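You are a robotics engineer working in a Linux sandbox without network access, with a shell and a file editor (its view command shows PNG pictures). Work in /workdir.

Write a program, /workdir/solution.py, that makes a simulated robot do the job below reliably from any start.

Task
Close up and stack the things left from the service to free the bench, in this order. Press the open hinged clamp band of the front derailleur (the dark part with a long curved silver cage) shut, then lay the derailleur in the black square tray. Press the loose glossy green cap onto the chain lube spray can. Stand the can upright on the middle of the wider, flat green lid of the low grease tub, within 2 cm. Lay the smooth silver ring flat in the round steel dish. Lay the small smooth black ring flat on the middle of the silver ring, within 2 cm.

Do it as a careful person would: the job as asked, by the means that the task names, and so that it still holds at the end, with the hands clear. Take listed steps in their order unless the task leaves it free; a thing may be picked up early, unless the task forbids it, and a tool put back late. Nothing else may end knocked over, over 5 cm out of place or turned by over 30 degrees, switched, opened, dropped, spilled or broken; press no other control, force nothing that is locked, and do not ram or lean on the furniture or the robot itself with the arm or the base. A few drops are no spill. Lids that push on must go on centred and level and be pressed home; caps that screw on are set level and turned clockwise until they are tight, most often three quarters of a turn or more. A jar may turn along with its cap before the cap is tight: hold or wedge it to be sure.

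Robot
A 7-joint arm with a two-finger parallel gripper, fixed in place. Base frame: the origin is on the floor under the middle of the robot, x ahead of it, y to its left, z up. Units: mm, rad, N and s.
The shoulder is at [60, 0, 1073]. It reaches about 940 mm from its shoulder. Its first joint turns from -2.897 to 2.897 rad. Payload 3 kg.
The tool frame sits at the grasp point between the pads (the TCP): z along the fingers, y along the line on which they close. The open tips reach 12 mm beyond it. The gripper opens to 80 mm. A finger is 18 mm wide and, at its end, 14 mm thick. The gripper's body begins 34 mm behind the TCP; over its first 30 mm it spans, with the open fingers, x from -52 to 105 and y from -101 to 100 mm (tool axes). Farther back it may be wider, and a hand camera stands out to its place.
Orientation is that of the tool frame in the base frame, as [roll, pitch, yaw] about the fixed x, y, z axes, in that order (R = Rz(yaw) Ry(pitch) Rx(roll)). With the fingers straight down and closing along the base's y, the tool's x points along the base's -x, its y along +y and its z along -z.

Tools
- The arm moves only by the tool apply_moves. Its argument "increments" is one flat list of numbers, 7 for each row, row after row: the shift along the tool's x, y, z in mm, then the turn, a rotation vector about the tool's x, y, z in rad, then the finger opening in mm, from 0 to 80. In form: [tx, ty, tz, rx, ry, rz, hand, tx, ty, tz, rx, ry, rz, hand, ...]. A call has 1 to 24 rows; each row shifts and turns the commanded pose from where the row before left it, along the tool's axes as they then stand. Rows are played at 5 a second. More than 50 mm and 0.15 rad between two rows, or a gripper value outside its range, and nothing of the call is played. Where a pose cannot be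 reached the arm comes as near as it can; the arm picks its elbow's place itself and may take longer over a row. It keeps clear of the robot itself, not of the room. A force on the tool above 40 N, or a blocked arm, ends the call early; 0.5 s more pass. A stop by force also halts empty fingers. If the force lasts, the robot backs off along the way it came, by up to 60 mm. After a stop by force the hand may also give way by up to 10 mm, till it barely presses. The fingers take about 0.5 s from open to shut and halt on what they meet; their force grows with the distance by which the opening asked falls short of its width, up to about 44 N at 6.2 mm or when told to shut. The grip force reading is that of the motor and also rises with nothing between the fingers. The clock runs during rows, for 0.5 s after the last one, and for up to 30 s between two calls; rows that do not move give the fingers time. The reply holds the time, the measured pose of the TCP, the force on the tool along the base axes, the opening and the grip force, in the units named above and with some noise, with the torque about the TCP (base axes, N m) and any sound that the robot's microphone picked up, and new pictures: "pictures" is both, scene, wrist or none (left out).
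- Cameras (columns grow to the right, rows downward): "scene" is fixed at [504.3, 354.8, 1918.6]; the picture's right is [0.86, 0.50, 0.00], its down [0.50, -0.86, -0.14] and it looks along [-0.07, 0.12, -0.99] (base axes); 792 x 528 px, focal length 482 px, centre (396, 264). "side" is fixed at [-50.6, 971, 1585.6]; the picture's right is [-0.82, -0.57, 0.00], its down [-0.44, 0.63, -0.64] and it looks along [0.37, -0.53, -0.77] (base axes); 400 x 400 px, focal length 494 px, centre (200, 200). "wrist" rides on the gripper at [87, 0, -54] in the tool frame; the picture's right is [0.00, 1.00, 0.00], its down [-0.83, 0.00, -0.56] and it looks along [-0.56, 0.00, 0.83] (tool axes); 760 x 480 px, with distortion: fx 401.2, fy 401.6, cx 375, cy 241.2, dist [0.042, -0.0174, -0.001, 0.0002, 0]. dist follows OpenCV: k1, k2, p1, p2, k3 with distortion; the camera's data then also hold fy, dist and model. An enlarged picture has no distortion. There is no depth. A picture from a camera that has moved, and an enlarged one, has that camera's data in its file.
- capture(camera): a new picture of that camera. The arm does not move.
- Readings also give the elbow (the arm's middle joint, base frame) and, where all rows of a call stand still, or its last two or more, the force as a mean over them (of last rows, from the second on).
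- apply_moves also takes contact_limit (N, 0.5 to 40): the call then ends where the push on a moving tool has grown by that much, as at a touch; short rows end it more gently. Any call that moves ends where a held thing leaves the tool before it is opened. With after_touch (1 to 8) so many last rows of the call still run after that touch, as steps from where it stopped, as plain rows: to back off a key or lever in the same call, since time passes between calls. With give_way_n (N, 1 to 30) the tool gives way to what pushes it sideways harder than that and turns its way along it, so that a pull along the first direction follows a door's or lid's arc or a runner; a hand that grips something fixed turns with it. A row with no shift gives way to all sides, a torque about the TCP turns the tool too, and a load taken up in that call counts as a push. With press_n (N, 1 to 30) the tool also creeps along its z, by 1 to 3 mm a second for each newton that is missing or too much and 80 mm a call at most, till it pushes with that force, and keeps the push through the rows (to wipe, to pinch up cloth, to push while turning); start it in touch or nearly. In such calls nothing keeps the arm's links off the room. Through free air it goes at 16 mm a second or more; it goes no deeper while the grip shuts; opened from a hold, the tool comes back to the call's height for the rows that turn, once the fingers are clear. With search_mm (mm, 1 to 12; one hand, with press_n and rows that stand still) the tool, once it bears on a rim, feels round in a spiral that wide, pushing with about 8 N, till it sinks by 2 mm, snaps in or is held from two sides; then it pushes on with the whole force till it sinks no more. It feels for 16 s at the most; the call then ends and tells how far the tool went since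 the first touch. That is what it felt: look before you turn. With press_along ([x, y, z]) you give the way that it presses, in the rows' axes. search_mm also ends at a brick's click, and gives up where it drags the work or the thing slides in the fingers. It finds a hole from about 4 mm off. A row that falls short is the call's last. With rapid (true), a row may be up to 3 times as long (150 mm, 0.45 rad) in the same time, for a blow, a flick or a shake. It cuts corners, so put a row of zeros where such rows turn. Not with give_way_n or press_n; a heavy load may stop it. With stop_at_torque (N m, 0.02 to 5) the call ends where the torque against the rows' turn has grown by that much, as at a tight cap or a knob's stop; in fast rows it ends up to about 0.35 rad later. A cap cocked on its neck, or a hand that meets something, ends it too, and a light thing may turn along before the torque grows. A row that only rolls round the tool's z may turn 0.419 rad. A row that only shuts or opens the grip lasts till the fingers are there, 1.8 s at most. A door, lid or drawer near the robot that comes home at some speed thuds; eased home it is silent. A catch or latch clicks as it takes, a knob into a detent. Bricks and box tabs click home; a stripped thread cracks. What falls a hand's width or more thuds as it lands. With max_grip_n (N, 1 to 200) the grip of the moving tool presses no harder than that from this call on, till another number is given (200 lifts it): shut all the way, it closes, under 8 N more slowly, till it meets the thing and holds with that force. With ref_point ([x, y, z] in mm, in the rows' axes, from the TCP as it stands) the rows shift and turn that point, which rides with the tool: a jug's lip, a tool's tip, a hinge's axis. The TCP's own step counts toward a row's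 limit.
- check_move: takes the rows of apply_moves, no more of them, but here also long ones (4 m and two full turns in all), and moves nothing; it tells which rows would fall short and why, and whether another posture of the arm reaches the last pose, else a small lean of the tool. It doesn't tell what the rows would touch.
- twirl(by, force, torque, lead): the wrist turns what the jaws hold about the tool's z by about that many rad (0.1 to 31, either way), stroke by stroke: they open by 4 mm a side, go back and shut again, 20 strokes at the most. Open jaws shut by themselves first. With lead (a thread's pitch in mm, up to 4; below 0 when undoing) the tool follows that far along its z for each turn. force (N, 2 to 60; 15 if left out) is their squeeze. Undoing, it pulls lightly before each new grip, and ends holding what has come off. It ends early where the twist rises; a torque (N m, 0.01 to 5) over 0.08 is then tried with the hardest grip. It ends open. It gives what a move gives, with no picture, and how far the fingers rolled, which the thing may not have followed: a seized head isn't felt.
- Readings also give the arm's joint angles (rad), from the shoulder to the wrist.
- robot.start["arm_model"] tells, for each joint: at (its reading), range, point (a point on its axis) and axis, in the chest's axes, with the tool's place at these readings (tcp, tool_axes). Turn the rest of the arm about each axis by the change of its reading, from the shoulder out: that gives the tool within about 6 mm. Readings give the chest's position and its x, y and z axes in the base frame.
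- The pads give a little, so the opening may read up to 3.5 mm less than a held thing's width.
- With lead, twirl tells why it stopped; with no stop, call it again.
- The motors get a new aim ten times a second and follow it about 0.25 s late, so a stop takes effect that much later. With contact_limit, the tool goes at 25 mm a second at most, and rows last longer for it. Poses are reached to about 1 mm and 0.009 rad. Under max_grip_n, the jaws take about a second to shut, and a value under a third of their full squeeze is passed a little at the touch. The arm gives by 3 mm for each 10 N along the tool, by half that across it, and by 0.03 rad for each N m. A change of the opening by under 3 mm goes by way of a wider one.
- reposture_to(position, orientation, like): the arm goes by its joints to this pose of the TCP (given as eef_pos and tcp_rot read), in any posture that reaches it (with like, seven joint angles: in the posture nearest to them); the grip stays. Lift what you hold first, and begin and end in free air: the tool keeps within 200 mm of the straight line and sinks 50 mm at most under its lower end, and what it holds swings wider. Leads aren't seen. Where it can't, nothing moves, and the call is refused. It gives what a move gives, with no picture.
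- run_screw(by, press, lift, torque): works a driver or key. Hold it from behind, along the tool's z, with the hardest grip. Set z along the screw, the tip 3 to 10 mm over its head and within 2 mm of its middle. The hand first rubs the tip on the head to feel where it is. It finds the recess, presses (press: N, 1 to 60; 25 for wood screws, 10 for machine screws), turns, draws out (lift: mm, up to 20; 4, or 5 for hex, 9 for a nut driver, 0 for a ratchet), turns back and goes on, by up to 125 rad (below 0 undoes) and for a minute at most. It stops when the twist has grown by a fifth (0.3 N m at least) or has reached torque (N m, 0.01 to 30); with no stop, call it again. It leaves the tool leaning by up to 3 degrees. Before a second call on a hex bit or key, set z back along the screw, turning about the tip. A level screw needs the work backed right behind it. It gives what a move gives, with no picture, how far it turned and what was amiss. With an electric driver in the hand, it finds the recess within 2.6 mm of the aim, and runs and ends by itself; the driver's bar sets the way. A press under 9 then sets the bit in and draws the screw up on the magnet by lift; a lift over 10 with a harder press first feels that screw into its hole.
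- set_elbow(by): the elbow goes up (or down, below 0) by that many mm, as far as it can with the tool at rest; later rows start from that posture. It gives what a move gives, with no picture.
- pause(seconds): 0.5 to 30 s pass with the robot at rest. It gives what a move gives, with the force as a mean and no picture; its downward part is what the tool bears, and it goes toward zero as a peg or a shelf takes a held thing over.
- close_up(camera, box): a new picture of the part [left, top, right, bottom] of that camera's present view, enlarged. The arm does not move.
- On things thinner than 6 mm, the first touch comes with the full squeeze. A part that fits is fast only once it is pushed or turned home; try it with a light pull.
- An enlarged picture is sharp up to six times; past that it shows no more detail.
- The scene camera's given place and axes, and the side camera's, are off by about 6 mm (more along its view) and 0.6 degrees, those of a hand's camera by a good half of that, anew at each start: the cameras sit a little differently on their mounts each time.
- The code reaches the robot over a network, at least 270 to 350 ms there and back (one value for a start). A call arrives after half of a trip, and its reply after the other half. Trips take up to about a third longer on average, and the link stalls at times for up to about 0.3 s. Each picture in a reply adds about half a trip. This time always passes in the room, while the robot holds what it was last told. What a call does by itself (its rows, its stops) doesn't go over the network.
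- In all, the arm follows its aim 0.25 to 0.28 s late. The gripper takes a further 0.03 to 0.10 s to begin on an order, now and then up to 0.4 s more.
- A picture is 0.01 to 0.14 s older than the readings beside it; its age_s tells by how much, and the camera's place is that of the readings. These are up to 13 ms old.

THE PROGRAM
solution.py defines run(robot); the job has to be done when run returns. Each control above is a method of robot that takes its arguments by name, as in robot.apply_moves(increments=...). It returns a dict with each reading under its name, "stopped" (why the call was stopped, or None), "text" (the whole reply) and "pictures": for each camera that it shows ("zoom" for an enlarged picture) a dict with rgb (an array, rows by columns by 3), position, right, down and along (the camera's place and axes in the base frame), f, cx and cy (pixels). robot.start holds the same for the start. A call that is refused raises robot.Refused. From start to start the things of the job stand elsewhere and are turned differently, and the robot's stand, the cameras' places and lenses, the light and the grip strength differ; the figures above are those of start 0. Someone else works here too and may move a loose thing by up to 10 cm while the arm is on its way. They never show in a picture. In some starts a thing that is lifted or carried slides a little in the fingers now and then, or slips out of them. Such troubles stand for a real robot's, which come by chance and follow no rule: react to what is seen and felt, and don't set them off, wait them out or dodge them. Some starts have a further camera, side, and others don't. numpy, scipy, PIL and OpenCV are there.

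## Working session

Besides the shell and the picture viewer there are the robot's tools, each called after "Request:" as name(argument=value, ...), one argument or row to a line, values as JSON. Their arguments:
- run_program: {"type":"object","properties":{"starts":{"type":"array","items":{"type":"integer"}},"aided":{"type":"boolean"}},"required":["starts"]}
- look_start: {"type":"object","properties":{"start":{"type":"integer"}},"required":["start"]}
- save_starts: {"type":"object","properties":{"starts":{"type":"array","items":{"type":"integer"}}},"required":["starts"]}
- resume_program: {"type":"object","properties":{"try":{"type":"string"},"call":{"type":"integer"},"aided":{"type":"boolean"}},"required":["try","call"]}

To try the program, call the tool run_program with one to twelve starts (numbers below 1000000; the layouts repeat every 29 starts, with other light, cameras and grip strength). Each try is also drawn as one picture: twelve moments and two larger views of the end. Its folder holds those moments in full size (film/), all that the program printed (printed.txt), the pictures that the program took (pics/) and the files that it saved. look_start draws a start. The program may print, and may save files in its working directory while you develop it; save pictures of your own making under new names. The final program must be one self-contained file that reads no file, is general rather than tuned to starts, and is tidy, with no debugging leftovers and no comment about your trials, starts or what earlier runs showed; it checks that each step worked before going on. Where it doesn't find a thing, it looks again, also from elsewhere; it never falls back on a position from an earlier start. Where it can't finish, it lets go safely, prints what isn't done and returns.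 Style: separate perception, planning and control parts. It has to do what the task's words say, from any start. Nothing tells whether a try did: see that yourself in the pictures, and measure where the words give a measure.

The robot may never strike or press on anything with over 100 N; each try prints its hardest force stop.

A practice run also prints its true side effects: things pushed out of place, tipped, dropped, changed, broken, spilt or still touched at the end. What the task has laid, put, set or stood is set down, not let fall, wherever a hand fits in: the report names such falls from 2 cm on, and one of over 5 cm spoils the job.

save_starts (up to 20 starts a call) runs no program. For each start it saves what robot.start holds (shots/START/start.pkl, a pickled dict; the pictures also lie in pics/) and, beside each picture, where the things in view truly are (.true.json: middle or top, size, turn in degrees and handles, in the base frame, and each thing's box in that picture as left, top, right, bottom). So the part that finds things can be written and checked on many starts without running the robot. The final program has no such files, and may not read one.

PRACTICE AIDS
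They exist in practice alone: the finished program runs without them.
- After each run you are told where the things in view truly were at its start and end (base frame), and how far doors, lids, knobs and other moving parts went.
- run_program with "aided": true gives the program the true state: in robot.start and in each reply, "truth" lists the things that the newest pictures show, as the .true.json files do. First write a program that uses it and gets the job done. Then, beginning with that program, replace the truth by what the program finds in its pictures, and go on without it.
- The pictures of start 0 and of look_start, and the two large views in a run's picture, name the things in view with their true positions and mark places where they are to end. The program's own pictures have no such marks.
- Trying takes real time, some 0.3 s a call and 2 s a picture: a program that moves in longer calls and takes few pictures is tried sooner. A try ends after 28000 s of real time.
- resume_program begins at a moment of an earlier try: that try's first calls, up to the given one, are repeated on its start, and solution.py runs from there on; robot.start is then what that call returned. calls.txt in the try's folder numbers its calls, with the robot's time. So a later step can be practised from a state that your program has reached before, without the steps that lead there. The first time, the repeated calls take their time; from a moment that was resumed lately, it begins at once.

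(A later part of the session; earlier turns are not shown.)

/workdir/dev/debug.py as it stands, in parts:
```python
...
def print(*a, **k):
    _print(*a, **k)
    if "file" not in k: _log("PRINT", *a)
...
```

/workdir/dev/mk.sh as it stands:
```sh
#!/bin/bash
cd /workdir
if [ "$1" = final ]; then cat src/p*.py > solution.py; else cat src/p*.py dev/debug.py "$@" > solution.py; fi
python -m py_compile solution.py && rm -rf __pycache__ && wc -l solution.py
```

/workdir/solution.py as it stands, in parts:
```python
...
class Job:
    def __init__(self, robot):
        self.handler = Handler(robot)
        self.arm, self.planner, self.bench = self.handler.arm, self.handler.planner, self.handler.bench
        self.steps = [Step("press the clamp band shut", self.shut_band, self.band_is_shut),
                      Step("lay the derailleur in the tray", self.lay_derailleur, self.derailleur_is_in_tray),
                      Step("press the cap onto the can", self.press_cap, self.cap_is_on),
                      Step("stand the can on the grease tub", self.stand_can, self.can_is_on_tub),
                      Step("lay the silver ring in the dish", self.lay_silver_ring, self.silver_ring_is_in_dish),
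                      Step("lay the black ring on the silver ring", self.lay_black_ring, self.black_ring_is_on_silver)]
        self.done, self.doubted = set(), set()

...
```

Request:
run_program(
  starts=[140,141,142,143,144,145,146,147,148,149],
)

```text
start 140: the program ran to its end; ended at 537 s after 244 calls; force stops 0; side effects: none; picture: runs/067_start140/film.png
truly, at the start (base frame, mm): derailleur clamp band middle [593.0, 147.0, 798.0], turned to 100.0 degrees (shut 0.0, open 100.0); front derailleur middle [614.0, 186.0, 778.0], turned 11.0 degrees; gear tray top [835.0, 72.0, 763.0], turned -145.0 degrees; chain lube can middle [124.0, 704.0, 841.0], turned -109.0 degrees; grease tub lid middle [272.0, 499.0, 802.0], turned -45.0 degrees; headset cup middle [474.0, 88.0, 766.0], turned 79.0 degrees; parts dish top [396.0, 355.0, 774.0], turned -139.0 degrees; headset spacer middle [351.0, 175.0, 765.0], turned 128.0 degrees; derailleur cage middle [650.0, 178.0, 802.0], slid to -0.0 (shut 0.0, open 12.0); derailleur cable arm middle [630.0, 273.0, 798.0], turned to -0.0 degrees (shut 0.0, open 25.0); steel parts dish middle [396.0, 355.0, 781.0], turned -139.0 degrees
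truly, at the end (base frame, mm): derailleur clamp band middle [816.0, 57.0, 790.0], turned to -0.0 degrees (shut 0.0, open 100.0); front derailleur middle [842.0, 64.0, 782.0], turned 15.0 degrees; gear tray top [835.0, 72.0, 763.0], turned -145.0 degrees; chain lube can middle [273.0, 499.0, 890.0], turned -124.0 degrees; grease tub lid middle [272.0, 499.0, 802.0], turned -45.0 degrees; headset cup middle [395.0, 355.0, 780.0], turned 79.0 degrees; parts dish top [396.0, 355.0, 774.0], turned -139.0 degrees; headset spacer middle [395.0, 355.0, 791.0], turned 143.0 degrees; lid middle [273.0, 499.0, 962.0], turned -45.0 degrees; grease tub middle [272.0, 499.0, 782.0], turned -45.0 degrees; steel parts dish middle [396.0, 355.0, 781.0], turned -139.0 degrees; tyre lever middle [379.0, 608.0, 764.0], turned 39.0 degrees; tyre lever middle [357.0, 638.0, 764.0], turned 46.0 degrees; tyre lever middle [335.0, 668.0, 764.0], turned 53.0 degrees; left pedal middle [495.0, 467.0, 772.0], turned -33.0 degrees; bell lever middle [253.0, 703.0, 777.0], turned to -0.0 degrees (shut 0.0, open 20.0)
truly, parts that move: derailleur clamp band turns from 0 (shut) to 100 (open) degrees: 100 at the start, -0 to 100 on the way, -0 at the end; derailleur cage slides from 0 (shut) to 12 (open) mm: -0 at the start, -0 to -0 on the way, -0 at the end; derailleur cable arm turns from 0 (shut) to 25 (open) degrees: -0 at the start, -0 to -0 on the way, -0 at the end; left pedal spindle turns from 0 (shut) to 360 (open) degrees: -0 at the start, -0 to -0 on the way, -0 at the end; bell lever turns from 0 (shut) to 20 (open) degrees: -0 at the start, -0 to -0 on the way, -0 at the end; right pedal spindle turns from 0 (shut) to 360 (open) degrees: -0 at the start, -0 to -0 on the way, -0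 at the end; lamp key slides from 0 (shut) to 2 (open) mm: -0 at the start, -0 to -0 on the way, -0 at the end; kickstand foot slides from 0 (shut) to 40 (open) mm: 0 at the start, 0 to 0 on the way, 0 at the end
All steps are done.

start 141: the program ran to its end; ended at 926 s after 361 calls; force stops 0; side effects: lubricant can tipped; lubricant can on the floor; lubricant can/cap on the floor; lubricant can was dropped, not set down; picture: runs/067_start141/film.png
truly, at the start (base frame, mm): derailleur clamp band middle [718.0, -81.0, 798.0], turned to 100.0 degrees (shut 0.0, open 100.0); front derailleur middle [691.0, -47.0, 778.0], turned 76.0 degrees; gear tray top [791.0, -240.0, 763.0], turned 170.0 degrees; chain lube can middle [662.0, 670.0, 841.0], turned 161.0 degrees; grease tub lid middle [695.0, 460.0, 802.0], turned -90.0 degrees; headset cup middle [510.0, 153.0, 766.0], turned 78.0 degrees; parts dish top [674.0, 294.0, 774.0], turned -21.0 degrees; headset spacer middle [505.0, 71.0, 765.0], turned -1.0 degrees; lid middle [560.0, 440.0, 783.0], turned -90.0 degrees
truly, at the end (base frame, mm): derailleur clamp band middle [763.0, -270.0, 790.0], turned to 0.2 degrees (shut 0.0, open 100.0); front derailleur middle [784.0, -253.0, 782.0], turned 39.0 degrees; gear tray top [791.0, -240.0, 763.0], turned 170.0 degrees; chain lube can middle [175.0, 458.0, 33.0], turned 51.0 degrees; grease tub lid middle [696.0, 459.0, 802.0], turned -90.0 degrees; headset cup middle [510.0, 153.0, 766.0], turned 78.0 degrees; parts dish top [675.0, 294.0, 774.0], turned -19.0 degrees; headset spacer middle [505.0, 71.0, 765.0], turned -1.0 degrees
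truly, parts that move: derailleur clamp band turns from 0 (shut) to 100 (open) degrees: 100 at the start, -0 to 100 on the way, 0.2 at the end; derailleur cable arm turns from 0 (shut) to 25 (open) degrees: -0 at the start, -0 to -0 on the way, -0 at the end; derailleur cage slides from 0 (shut) to 12 (open) mm: -0 at the start, -0 to -0 on the way, -0 at the end; left pedal spindle turns from 0 (shut) to 360 (open) degrees: -0 at the start, -0 to -0 on the way, -0 at the end; kickstand foot slides from 0 (shut) to 40 (open) mm: 0 at the start, 0 to 0 on the way, 0 at the end; kickstand lock collar turns from 0 (shut) to 180 (open) degrees: -0 at the start, -0 to -0 on the way, -0 at the end; bell lever turns from 0 (shut) to 20 (open) degrees: -0 at the start, -0 to -0 on the way, -0 at the end; lamp key slides from 0 (shut) to 2 (open) mm: -0 at the start, -0 to -0 on the way, -0 at the end
stand the can on the grease tub: stopped in row 4: the held thing left the tool; the commanded pose is now the measured one
stand the can on the grease tub: stopped in row 14: the held thing left the tool; the commanded pose is now the measured one
Stopping: the capped spray can was not found
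Not done: stand the can on the grease tub; lay the silver ring in the dish; lay the black ring on the silver ring

start 142: the program ran to its end; ended at 542 s after 243 calls; force stops 0; side effects: none; picture: runs/067_start142/film.png
truly, at the start (base frame, mm): derailleur clamp band middle [698.0, 3.0, 798.0], turned to 100.0 degrees (shut 0.0, open 100.0); front derailleur middle [686.0, 46.0, 778.0], turned 53.0 degrees; gear tray top [757.0, -248.0, 763.0], turned 97.0 degrees; chain lube can middle [692.0, 608.0, 841.0], turned -125.0 degrees; grease tub lid middle [695.0, 410.0, 802.0], turned -90.0 degrees; headset cup middle [524.0, 136.0, 766.0], turned 113.0 degrees; parts dish top [655.0, 240.0, 774.0], turned -90.0 degrees; headset spacer middle [546.0, -67.0, 765.0], turned 6.0 degrees; lid middle [560.0, 390.0, 783.0], turned -90.0 degrees
truly, at the end (base frame, mm): derailleur clamp band middle [729.0, -250.0, 790.0], turned to -0.0 degrees (shut 0.0, open 100.0); front derailleur middle [754.0, -260.0, 782.0], turned -23.0 degrees; gear tray top [757.0, -248.0, 763.0], turned 97.0 degrees; chain lube can middle [696.0, 410.0, 890.0], turned -155.0 degrees; grease tub lid middle [695.0, 410.0, 802.0], turned -90.0 degrees; headset cup middle [653.0, 238.0, 780.0], turned 112.0 degrees; parts dish top [655.0, 240.0, 774.0], turned -90.0 degrees; headset spacer middle [654.0, 238.0, 791.0], turned 37.0 degrees; lid middle [696.0, 410.0, 962.0], turned -33.0 degrees; grease tub middle [695.0, 410.0, 782.0], turned -90.0 degrees; steel parts dish middle [655.0, 240.0, 781.0], turned -90.0 degrees; tyre lever middle [848.0, 412.0, 764.0], turned -6.0 degrees; tyre lever middle [854.0, 448.0, 764.0], turned 1.0 degrees; tyre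 lever middle [860.0, 485.0, 764.0], turned 8.0 degrees; bell lever middle [826.0, 567.0, 777.0], turned to -0.0 degrees (shut 0.0, open 20.0); left pedal middle [830.0, 230.0, 772.0], turned -78.0 degrees
truly, parts that move: derailleur clamp band turns from 0 (shut) to 100 (open) degrees: 100 at the start, -0 to 100 on the way, -0 at the end; derailleur cable arm turns from 0 (shut) to 25 (open) degrees: -0 at the start, -0 to -0 on the way, -0 at the end; derailleur cage slides from 0 (shut) to 12 (open) mm: -0 at the start, -0 to -0 on the way, -0 at the end; bell lever turns from 0 (shut) to 20 (open) degrees: -0 at the start, -0 to -0 on the way, -0 at the end; left pedal spindle turns from 0 (shut) to 360 (open) degrees: -0 at the start, -0 to -0 on the way, -0 at the end; kickstand foot slides from 0 (shut) to 40 (open) mm: 0 at the start, 0 to 0 on the way, 0 at the end; kickstand lock collar turns from 0 (shut) to 180 (open) degrees: -0 at the start, -0 to -0 on the way, -0 at the end; lamp key slides from 0 (shut) to 2 (open) mm: -0 at the start, -0 to -0 on the way, -0 at the end
All steps are done.

start 143: the program ran to its end; ended at 503 s after 217 calls; force stops 0; side effects: none; picture: runs/067_start143/film.png
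truly, at the start (base frame, mm): derailleur clamp band middle [557.0, 464.0, 798.0], turned to 100.0 degrees (shut 0.0, open 100.0); front derailleur middle [513.0, 466.0, 778.0], turned 125.0 degrees; gear tray top [730.0, 351.0, 763.0], turned -64.0 degrees; chain lube can middle [75.0, 752.0, 841.0], turned -54.0 degrees; grease tub lid middle [202.0, 781.0, 802.0], turned -45.0 degrees; headset cup middle [416.0, 544.0, 766.0], turned 69.0 degrees; parts dish top [298.0, 648.0, 774.0], turned 133.0 degrees; headset spacer middle [378.0, 432.0, 765.0], turned -124.0 degrees; derailleur cable arm middle [428.0, 445.0, 798.0], turned to -0.0 degrees (shut 0.0, open 25.0)
truly, at the end (base frame, mm): derailleur clamp band middle [737.0, 332.0, 790.0], turned to 0.1 degrees (shut 0.0, open 100.0); front derailleur middle [734.0, 359.0, 782.0], turned 96.0 degrees; gear tray top [730.0, 351.0, 763.0], turned -64.0 degrees; chain lube can middle [202.0, 781.0, 890.0], turned 6.0 degrees; grease tub lid middle [202.0, 781.0, 802.0], turned -45.0 degrees; headset cup middle [298.0, 649.0, 780.0], turned 69.0 degrees; parts dish top [298.0, 648.0, 774.0], turned 133.0 degrees; headset spacer middle [298.0, 648.0, 791.0], turned -124.0 degrees; lid middle [202.0, 781.0, 962.0], turned 14.0 degrees; grease tub middle [202.0, 781.0, 782.0], turned -45.0 degrees; steel parts dish middle [298.0, 648.0, 781.0], turned 133.0 degrees; left pedal middle [424.0, 750.0, 772.0], turned -33.0 degrees; tyre lever middle [308.0, 891.0, 764.0], turned 39.0 degrees; left pedal spindle middle [471.0, 719.0, 772.0], turned to -0.0 degrees (shut 0.0, open 360.0); tyre lever middle [286.0, 921.0, 764.0], turned 46.0 degrees; tyre lever middle [265.0, 951.0, 764.0], turned 53.0 degrees
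truly, parts that move: derailleur clamp band turns from 0 (shut) to 100 (open) degrees: 100 at the start, -0 to 100 on the way, 0.1 at the end; derailleur cable arm turns from 0 (shut) to 25 (open) degrees: -0 at the start, -0 to -0 on the way, -0 at the end; derailleur cage slides from 0 (shut) to 12 (open) mm: -0 at the start, -0 to -0 on the way, -0 at the end; left pedal spindle turns from 0 (shut) to 360 (open) degrees: -0 at the start, -0 to -0 on the way, -0 at the end; bell lever turns from 0 (shut) to 20 (open) degrees: -0 at the start, -0 to -0 on the way, -0 at the end; kickstand foot slides from 0 (shut) to 40 (open) mm: 0 at the start, 0 to 0 on the way, 0 at the end; kickstand lock collar turns from 0 (shut) to 180 (open) degrees: -0 at the start, -0 to -0 on the way, -0 at the end
All steps are done.

start 144: the program ran to its end; ended at 556 s after 237 calls; force stops 0; side effects: none; picture: runs/067_start144/film.png
truly, at the start (base frame, mm): derailleur clamp band middle [564.0, -28.0, 798.0], turned to 100.0 degrees (shut 0.0, open 100.0); front derailleur middle [609.0, -28.0, 778.0], turned -52.0 degrees; gear tray top [741.0, -290.0, 763.0], turned 170.0 degrees; chain lube can middle [497.0, 724.0, 841.0], turned -81.0 degrees; grease tub lid middle [645.0, 410.0, 802.0], turned -90.0 degrees; headset cup middle [459.0, 34.0, 766.0], turned 11.0 degrees; parts dish top [549.0, 231.0, 774.0], turned -117.0 degrees; headset spacer middle [551.0, 91.0, 765.0], turned -3.0 degrees; derailleur cage middle [618.0, -64.0, 802.0], slid to -0.0 (shut 0.0, open 12.0)
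truly, at the end (base frame, mm): derailleur clamp band middle [716.0, -287.0, 790.0], turned to -0.0 degrees (shut 0.0, open 100.0); front derailleur middle [740.0, -301.0, 782.0], turned -30.0 degrees; gear tray top [741.0, -290.0, 763.0], turned 170.0 degrees; chain lube can middle [646.0, 412.0, 890.0], turned -112.0 degrees; grease tub lid middle [645.0, 410.0, 802.0], turned -90.0 degrees; headset cup middle [548.0, 231.0, 780.0], turned 26.0 degrees; parts dish top [549.0, 231.0, 774.0], turned -117.0 degrees; headset spacer middle [548.0, 231.0, 791.0], turned 12.0 degrees; lid middle [646.0, 412.0, 962.0], turned -30.0 degrees; grease tub middle [645.0, 410.0, 782.0], turned -90.0 degrees; steel parts dish middle [549.0, 231.0, 781.0], turned -117.0 degrees; tyre lever middle [798.0, 412.0, 764.0], turned -6.0 degrees; tyre lever middle [804.0, 449.0, 764.0], turned 1.0 degrees; tyre lever middle [810.0, 485.0, 764.0], turned 8.0 degrees; bell lever middle [776.0, 568.0, 777.0], turned to -0.0 degrees (shut 0.0, open 20.0); left pedal middle [780.0, 230.0, 772.0], turned -78.0 degrees
truly, parts that move: derailleur clamp band turns from 0 (shut) to 100 (open) degrees: 100 at the start, -0 to 100 on the way, -0 at the end; derailleur cage slides from 0 (shut) to 12 (open) mm: -0 at the start, -0 to -0 on the way, -0 at the end; derailleur cable arm turns from 0 (shut) to 25 (open) degrees: -0 at the start, -0 to -0 on the way, -0 at the end; left pedal spindle turns from 0 (shut) to 360 (open) degrees: -0 at the start, -0 to -0 on the way, -0 at the end; bell lever turns from 0 (shut) to 20 (open) degrees: -0 at the start, -0 to -0 on the way, -0 at the end; lamp key slides from 0 (shut) to 2 (open) mm: -0 at the start, -0 to -0 on the way, -0 at the end; kickstand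 foot slides from 0 (shut) to 40 (open) mm: 0 at the start, 0 to 0 on the way, 0 at the end; kickstand lock collar turns from 0 (shut) to 180 (open) degrees: -0 at the start, -0 to -0 on the way, -0 at the end
All steps are done.

start 145: the program ran to its end; ended at 493 s after 218 calls; force stops 0; side effects: none; picture: runs/067_start145/film.png
truly, at the start (base frame, mm): derailleur clamp band middle [569.0, 411.0, 798.0], turned to 100.0 degrees (shut 0.0, open 100.0); front derailleur middle [525.0, 406.0, 778.0], turned 134.0 degrees; gear tray top [728.0, 289.0, 763.0], turned 64.0 degrees; chain lube can middle [312.0, 670.0, 841.0], turned 77.0 degrees; grease tub lid middle [237.0, 746.0, 802.0], turned -45.0 degrees; headset cup middle [462.0, 552.0, 766.0], turned 40.0 degrees; parts dish top [295.0, 491.0, 774.0], turned 46.0 degrees; headset spacer middle [405.0, 384.0, 765.0], turned 177.0 degrees
truly, at the end (base frame, mm): derailleur clamp band middle [739.0, 312.0, 790.0], turned to 0.0 degrees (shut 0.0, open 100.0); front derailleur middle [719.0, 293.0, 782.0], turned -136.0 degrees; gear tray top [728.0, 289.0, 763.0], turned 64.0 degrees; chain lube can middle [237.0, 749.0, 890.0], turned 92.0 degrees; grease tub lid middle [237.0, 746.0, 802.0], turned -45.0 degrees; headset cup middle [296.0, 492.0, 780.0], turned 55.0 degrees; parts dish top [295.0, 491.0, 774.0], turned 46.0 degrees; headset spacer middle [295.0, 492.0, 791.0], turned -168.0 degrees; lid middle [237.0, 749.0, 962.0], turned -45.0 degrees; grease tub middle [237.0, 746.0, 782.0], turned -45.0 degrees; tyre lever middle [344.0, 856.0, 764.0], turned 39.0 degrees; tyre lever middle [322.0, 886.0, 764.0], turned 46.0 degrees; left pedal middle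 [460.0, 714.0, 772.0], turned -33.0 degrees; tyre lever middle [300.0, 916.0, 764.0], turned 53.0 degrees; bell lever middle [218.0, 950.0, 777.0], turned to -0.0 degrees (shut 0.0, open 20.0); steel parts dish middle [295.0, 491.0, 781.0], turned 46.0 degrees
truly, parts that move: derailleur clamp band turns from 0 (shut) to 100 (open) degrees: 100 at the start, -0 to 100 on the way, 0 at the end; derailleur cable arm turns from 0 (shut) to 25 (open) degrees: -0 at the start, -0 to -0 on the way, -0 at the end; derailleur cage slides from 0 (shut) to 12 (open) mm: -0 at the start, -0 to -0 on the way, -0 at the end; left pedal spindle turns from 0 (shut) to 360 (open) degrees: -0 at the start, -0 to -0 on the way, -0 at the end; kickstand foot slides from 0 (shut) to 40 (open) mm: 0 at the start, 0 to 0 on the way, 0 at the end; kickstand lock collar turns from 0 (shut) to 180 (open) degrees: -0 at the start, -0 to -0 on the way, -0 at the end; bell lever turns from 0 (shut) to 20 (open) degrees: -0 at the start, -0 to -0 on the way, -0 at the end; right pedal spindle turns from 0 (shut) to 360 (open) degrees: -0 at the start, -0 to -0 on the way, -0 at the end
All steps are done.

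start 146: the program ran to its end; ended at 636 s after 260 calls; force stops 0; side effects: lubricant can/cap on the floor; picture: runs/067_start146/film.png
truly, at the start (base frame, mm): derailleur clamp band middle [413.0, -450.0, 798.0], turned to 100.0 degrees (shut 0.0, open 100.0); front derailleur middle [417.0, -494.0, 778.0], turned -137.0 degrees; gear tray top [310.0, -693.0, 763.0], turned 40.0 degrees; chain lube can middle [940.0, -6.0, 841.0], turned 137.0 degrees; grease tub lid middle [781.0, -201.0, 802.0], turned -135.0 degrees; headset cup middle [506.0, -420.0, 766.0], turned 17.0 degrees; parts dish top [598.0, -288.0, 774.0], turned 175.0 degrees; headset spacer middle [557.0, -466.0, 765.0], turned 21.0 degrees; lid middle [672.0, -120.0, 783.0], turned -135.0 degrees
truly, at the end (base frame, mm): derailleur clamp band middle [329.0, -678.0, 790.0], turned to 0.0 degrees (shut 0.0, open 100.0); front derailleur middle [303.0, -687.0, 782.0], turned -161.0 degrees; gear tray top [310.0, -693.0, 763.0], turned 40.0 degrees; chain lube can middle [940.0, -6.0, 841.0], turned 137.0 degrees; grease tub lid middle [781.0, -201.0, 802.0], turned -135.0 degrees; headset cup middle [506.0, -420.0, 766.0], turned 17.0 degrees; parts dish top [598.0, -288.0, 774.0], turned 175.0 degrees; headset spacer middle [557.0, -466.0, 765.0], turned 21.0 degrees
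truly, parts that move: derailleur clamp band turns from 0 (shut) to 100 (open) degrees: 100 at the start, -0 to 100 on the way, 0 at the end; derailleur cage slides from 0 (shut) to 12 (open) mm: -0 at the start, -0 to -0 on the way, -0 at the end; derailleur cable arm turns from 0 (shut) to 25 (open) degrees: -0 at the start, -0 to -0 on the way, -0 at the end; left pedal spindle turns from 0 (shut) to 360 (open) degrees: -0 at the start, -0 to -0 on the way, -0 at the end; bell lever turns from 0 (shut) to 20 (open) degrees: -0 at the start, -0 to -0 on the way, -0 at the end; lamp key slides from 0 (shut) to 2 (open) mm: -0 at the start, -0 to -0 on the way, -0 at the end; kickstand foot slides from 0 (shut) to 40 (open) mm: 0 at the start, 0 to 0 on the way, 0 at the end; kickstand lock collar turns from 0 (shut) to 180 (open) degrees: -0 at the start, -0 to -0 on the way, -0 at the end
press the cap onto the can: stopped in row 11: the held thing left the tool; the commanded pose is now the measured one
Stopping: the green cap was not found
Not done: press the cap onto the can; stand the can on the grease tub; lay the silver ring in the dish; lay the black ring on the silver ring

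start 147: the program ran to its end; ended at 535 s after 228 calls; force stops 0; side effects: none; picture: runs/067_start147/film.png
truly, at the start (base frame, mm): derailleur clamp band middle [518.0, -469.0, 798.0], turned to 100.0 degrees (shut 0.0, open 100.0); front derailleur middle [510.0, -513.0, 778.0], turned -153.0 degrees; gear tray top [443.0, -691.0, 763.0], turned 127.0 degrees; chain lube can middle [946.0, 64.0, 841.0], turned 97.0 degrees; grease tub lid middle [817.0, -166.0, 802.0], turned -135.0 degrees; headset cup middle [600.0, -425.0, 766.0], turned 5.0 degrees; parts dish top [610.0, -233.0, 774.0], turned -119.0 degrees; headset spacer middle [478.0, -400.0, 765.0], turned 24.0 degrees; steel parts dish middle [610.0, -233.0, 781.0], turned -119.0 degrees
truly, at the end (base frame, mm): derailleur clamp band middle [426.0, -672.0, 790.0], turned to 0.2 degrees (shut 0.0, open 100.0); front derailleur middle [434.0, -698.0, 782.0], turned -73.0 degrees; gear tray top [443.0, -692.0, 763.0], turned 127.0 degrees; chain lube can middle [819.0, -167.0, 890.0], turned 50.0 degrees; grease tub lid middle [817.0, -166.0, 802.0], turned -135.0 degrees; headset cup middle [610.0, -233.0, 780.0], turned 20.0 degrees; parts dish top [610.0, -233.0, 774.0], turned -119.0 degrees; headset spacer middle [610.0, -232.0, 791.0], turned 38.0 degrees; lid middle [819.0, -167.0, 962.0], turned -77.0 degrees; grease tub middle [817.0, -166.0, 782.0], turned -135.0 degrees; steel parts dish middle [610.0, -233.0, 781.0], turned -119.0 degrees; tyre lever middle [926.0, -273.0, 764.0], turned -51.0 degrees; tyre lever middle [956.0, -251.0, 764.0], turned -44.0 degrees; tyre lever middle [986.0, -229.0, 764.0], turned -37.0 degrees; bell lever middle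 [1021.0, -147.0, 777.0], turned to -0.0 degrees (shut 0.0, open 20.0); left pedal middle [785.0, -389.0, 772.0], turned -123.0 degrees
truly, parts that move: derailleur clamp band turns from 0 (shut) to 100 (open) degrees: 100 at the start, -0 to 100 on the way, 0.2 at the end; derailleur cage slides from 0 (shut) to 12 (open) mm: -0 at the start, -0 to -0 on the way, -0 at the end; derailleur cable arm turns from 0 (shut) to 25 (open) degrees: -0 at the start, -0 to -0 on the way, -0 at the end; left pedal spindle turns from 0 (shut) to 360 (open) degrees: -0 at the start, -0 to -0 on the way, -0 at the end; bell lever turns from 0 (shut) to 20 (open) degrees: -0 at the start, -0 to -0 on the way, -0 at the end; lamp key slides from 0 (shut) to 2 (open) mm: -0 at the start, -0 to -0 on the way, -0 at the end; kickstand foot slides from 0 (shut) to 40 (open) mm: 0 at the start, 0 to 0 on the way, 0 at the end; kickstand lock collar turns from 0 (shut) to 180 (open) degrees: -0 at the start, -0 to -0 on the way, -0 at the end
All steps are done.

start 148: the program ran to its end; ended at 592 s after 257 calls; force stops 0; side effects: none; picture: runs/067_start148/film.png
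truly, at the start (base frame, mm): derailleur clamp band middle [742.0, -6.0, 798.0], turned to 100.0 degrees (shut 0.0, open 100.0); front derailleur middle [706.0, -31.0, 778.0], turned 163.0 degrees; gear tray top [791.0, -240.0, 763.0], turned 170.0 degrees; chain lube can middle [561.0, 667.0, 841.0], turned 141.0 degrees; grease tub lid middle [695.0, 460.0, 802.0], turned -90.0 degrees; headset cup middle [507.0, 118.0, 766.0], turned -84.0 degrees; parts dish top [662.0, 312.0, 774.0], turned -4.0 degrees; headset spacer middle [506.0, -51.0, 765.0], turned 81.0 degrees; lid middle [560.0, 440.0, 783.0], turned -90.0 degrees
truly, at the end (base frame, mm): derailleur clamp band middle [763.0, -271.0, 790.0], turned to 0.1 degrees (shut 0.0, open 100.0); front derailleur middle [784.0, -253.0, 782.0], turned 40.0 degrees; gear tray top [791.0, -240.0, 763.0], turned 170.0 degrees; chain lube can middle [696.0, 460.0, 890.0], turned 126.0 degrees; grease tub lid middle [695.0, 460.0, 802.0], turned -90.0 degrees; headset cup middle [662.0, 311.0, 780.0], turned -24.0 degrees; parts dish top [662.0, 312.0, 774.0], turned -4.0 degrees; headset spacer middle [663.0, 312.0, 791.0], turned 81.0 degrees; lid middle [696.0, 460.0, 962.0], turned -30.0 degrees; grease tub middle [695.0, 460.0, 782.0], turned -90.0 degrees; steel parts dish middle [662.0, 312.0, 781.0], turned -4.0 degrees; left pedal middle [830.0, 280.0, 772.0], turned -78.0 degrees; tyre lever middle [848.0, 462.0, 764.0], turned -6.0 degrees; left pedal spindle middle [842.0, 225.0, 772.0], turned to -0.0 degrees (shut 0.0, open 360.0); tyre lever middle [854.0, 499.0, 764.0], turned 1.0 degrees; tyre lever middle [860.0, 535.0, 764.0], turned 8.0 degrees
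truly, parts that move: derailleur clamp band turns from 0 (shut) to 100 (open) degrees: 100 at the start, -0 to 100 on the way, 0.1 at the end; derailleur cage slides from 0 (shut) to 12 (open) mm: -0 at the start, -0 to -0 on the way, -0 at the end; derailleur cable arm turns from 0 (shut) to 25 (open) degrees: -0 at the start, -0 to -0 on the way, -0 at the end; left pedal spindle turns from 0 (shut) to 360 (open) degrees: -0 at the start, -0 to -0 on the way, -0 at the end; kickstand foot slides from 0 (shut) to 40 (open) mm: 0 at the start, 0 to 0 on the way, 0 at the end; kickstand lock collar turns from 0 (shut) to 180 (open) degrees: -0 at the start, -0 to -0 on the way, -0 at the end; bell lever turns from 0 (shut) to 20 (open) degrees: -0 at the start, -0 to -0 on the way, -0 at the end; lamp key slides from 0 (shut) to 2 (open) mm: -0 at the start, -0 to -0 on the way, -0 at the end
lay the silver ring in the dish: the fingers met something on their way to the silver ring
All steps are done.

start 149: the program ran to its end; ended at 548 s after 246 calls; force stops 0; side effects: none; picture: runs/067_start149/film.png
truly, at the start (base frame, mm): derailleur clamp band middle [517.0, 486.0, 798.0], turned to 100.0 degrees (shut 0.0, open 100.0); front derailleur middle [494.0, 448.0, 778.0], turned -173.0 degrees; gear tray top [718.0, 312.0, 763.0], turned 145.0 degrees; chain lube can middle [11.0, 847.0, 841.0], turned 28.0 degrees; grease tub lid middle [166.0, 746.0, 802.0], turned -45.0 degrees; headset cup middle [384.0, 395.0, 766.0], turned 43.0 degrees; parts dish top [215.0, 526.0, 774.0], turned -127.0 degrees; headset spacer middle [390.0, 573.0, 765.0], turned 163.0 degrees; lid middle [85.0, 636.0, 783.0], turned -45.0 degrees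; steel parts dish middle [215.0, 526.0, 781.0], turned -127.0 degrees
truly, at the end (base frame, mm): derailleur clamp band middle [714.0, 301.0, 790.0], turned to 0.1 degrees (shut 0.0, open 100.0); front derailleur middle [692.0, 285.0, 782.0], turned -145.0 degrees; gear tray top [718.0, 312.0, 763.0], turned 145.0 degrees; chain lube can middle [168.0, 746.0, 890.0], turned 12.0 degrees; grease tub lid middle [166.0, 746.0, 802.0], turned -45.0 degrees; headset cup middle [213.0, 527.0, 780.0], turned 74.0 degrees; parts dish top [215.0, 526.0, 774.0], turned -127.0 degrees; headset spacer middle [212.0, 525.0, 791.0], turned 177.0 degrees; lid middle [168.0, 746.0, 962.0], turned 14.0 degrees; grease tub middle [166.0, 746.0, 782.0], turned -45.0 degrees; tyre lever middle [273.0, 856.0, 764.0], turned 39.0 degrees; tyre lever middle [251.0, 886.0, 764.0], turned 46.0 degrees; left pedal middle [389.0, 714.0, 772.0], turned -33.0 degrees; tyre lever middle [229.0, 916.0, 764.0], turned 53.0 degrees; steel parts dish middle [215.0, 526.0, 781.0], turned -127.0 degrees; bell lever middle [147.0, 950.0, 777.0], turned to -0.0 degrees (shut 0.0, open 20.0)
truly, parts that move: derailleur clamp band turns from 0 (shut) to 100 (open) degrees: 100 at the start, -0 to 100 on the way, 0.1 at the end; derailleur cage slides from 0 (shut) to 12 (open) mm: -0 at the start, -0 to -0 on the way, -0 at the end; derailleur cable arm turns from 0 (shut) to 25 (open) degrees: -0 at the start, -0 to -0 on the way, -0 at the end; left pedal spindle turns from 0 (shut) to 360 (open) degrees: -0 at the start, -0 to -0 on the way, -0 at the end; right pedal spindle turns from 0 (shut) to 360 (open) degrees: -0 at the start, -0 to -0 on the way, -0 at the end; bell lever turns from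 0 (shut) to 20 (open) degrees: -0 at the start, -0 to -0 on the way, -0 at the end; kickstand foot slides from 0 (shut) to 40 (open) mm: 0 at the start, 0 to 0 on the way, 0 at the end; kickstand lock collar turns from 0 (shut) to 180 (open) degrees: -0 at the start, -0 to -0 on the way, -0 at the end
All steps are done.
```

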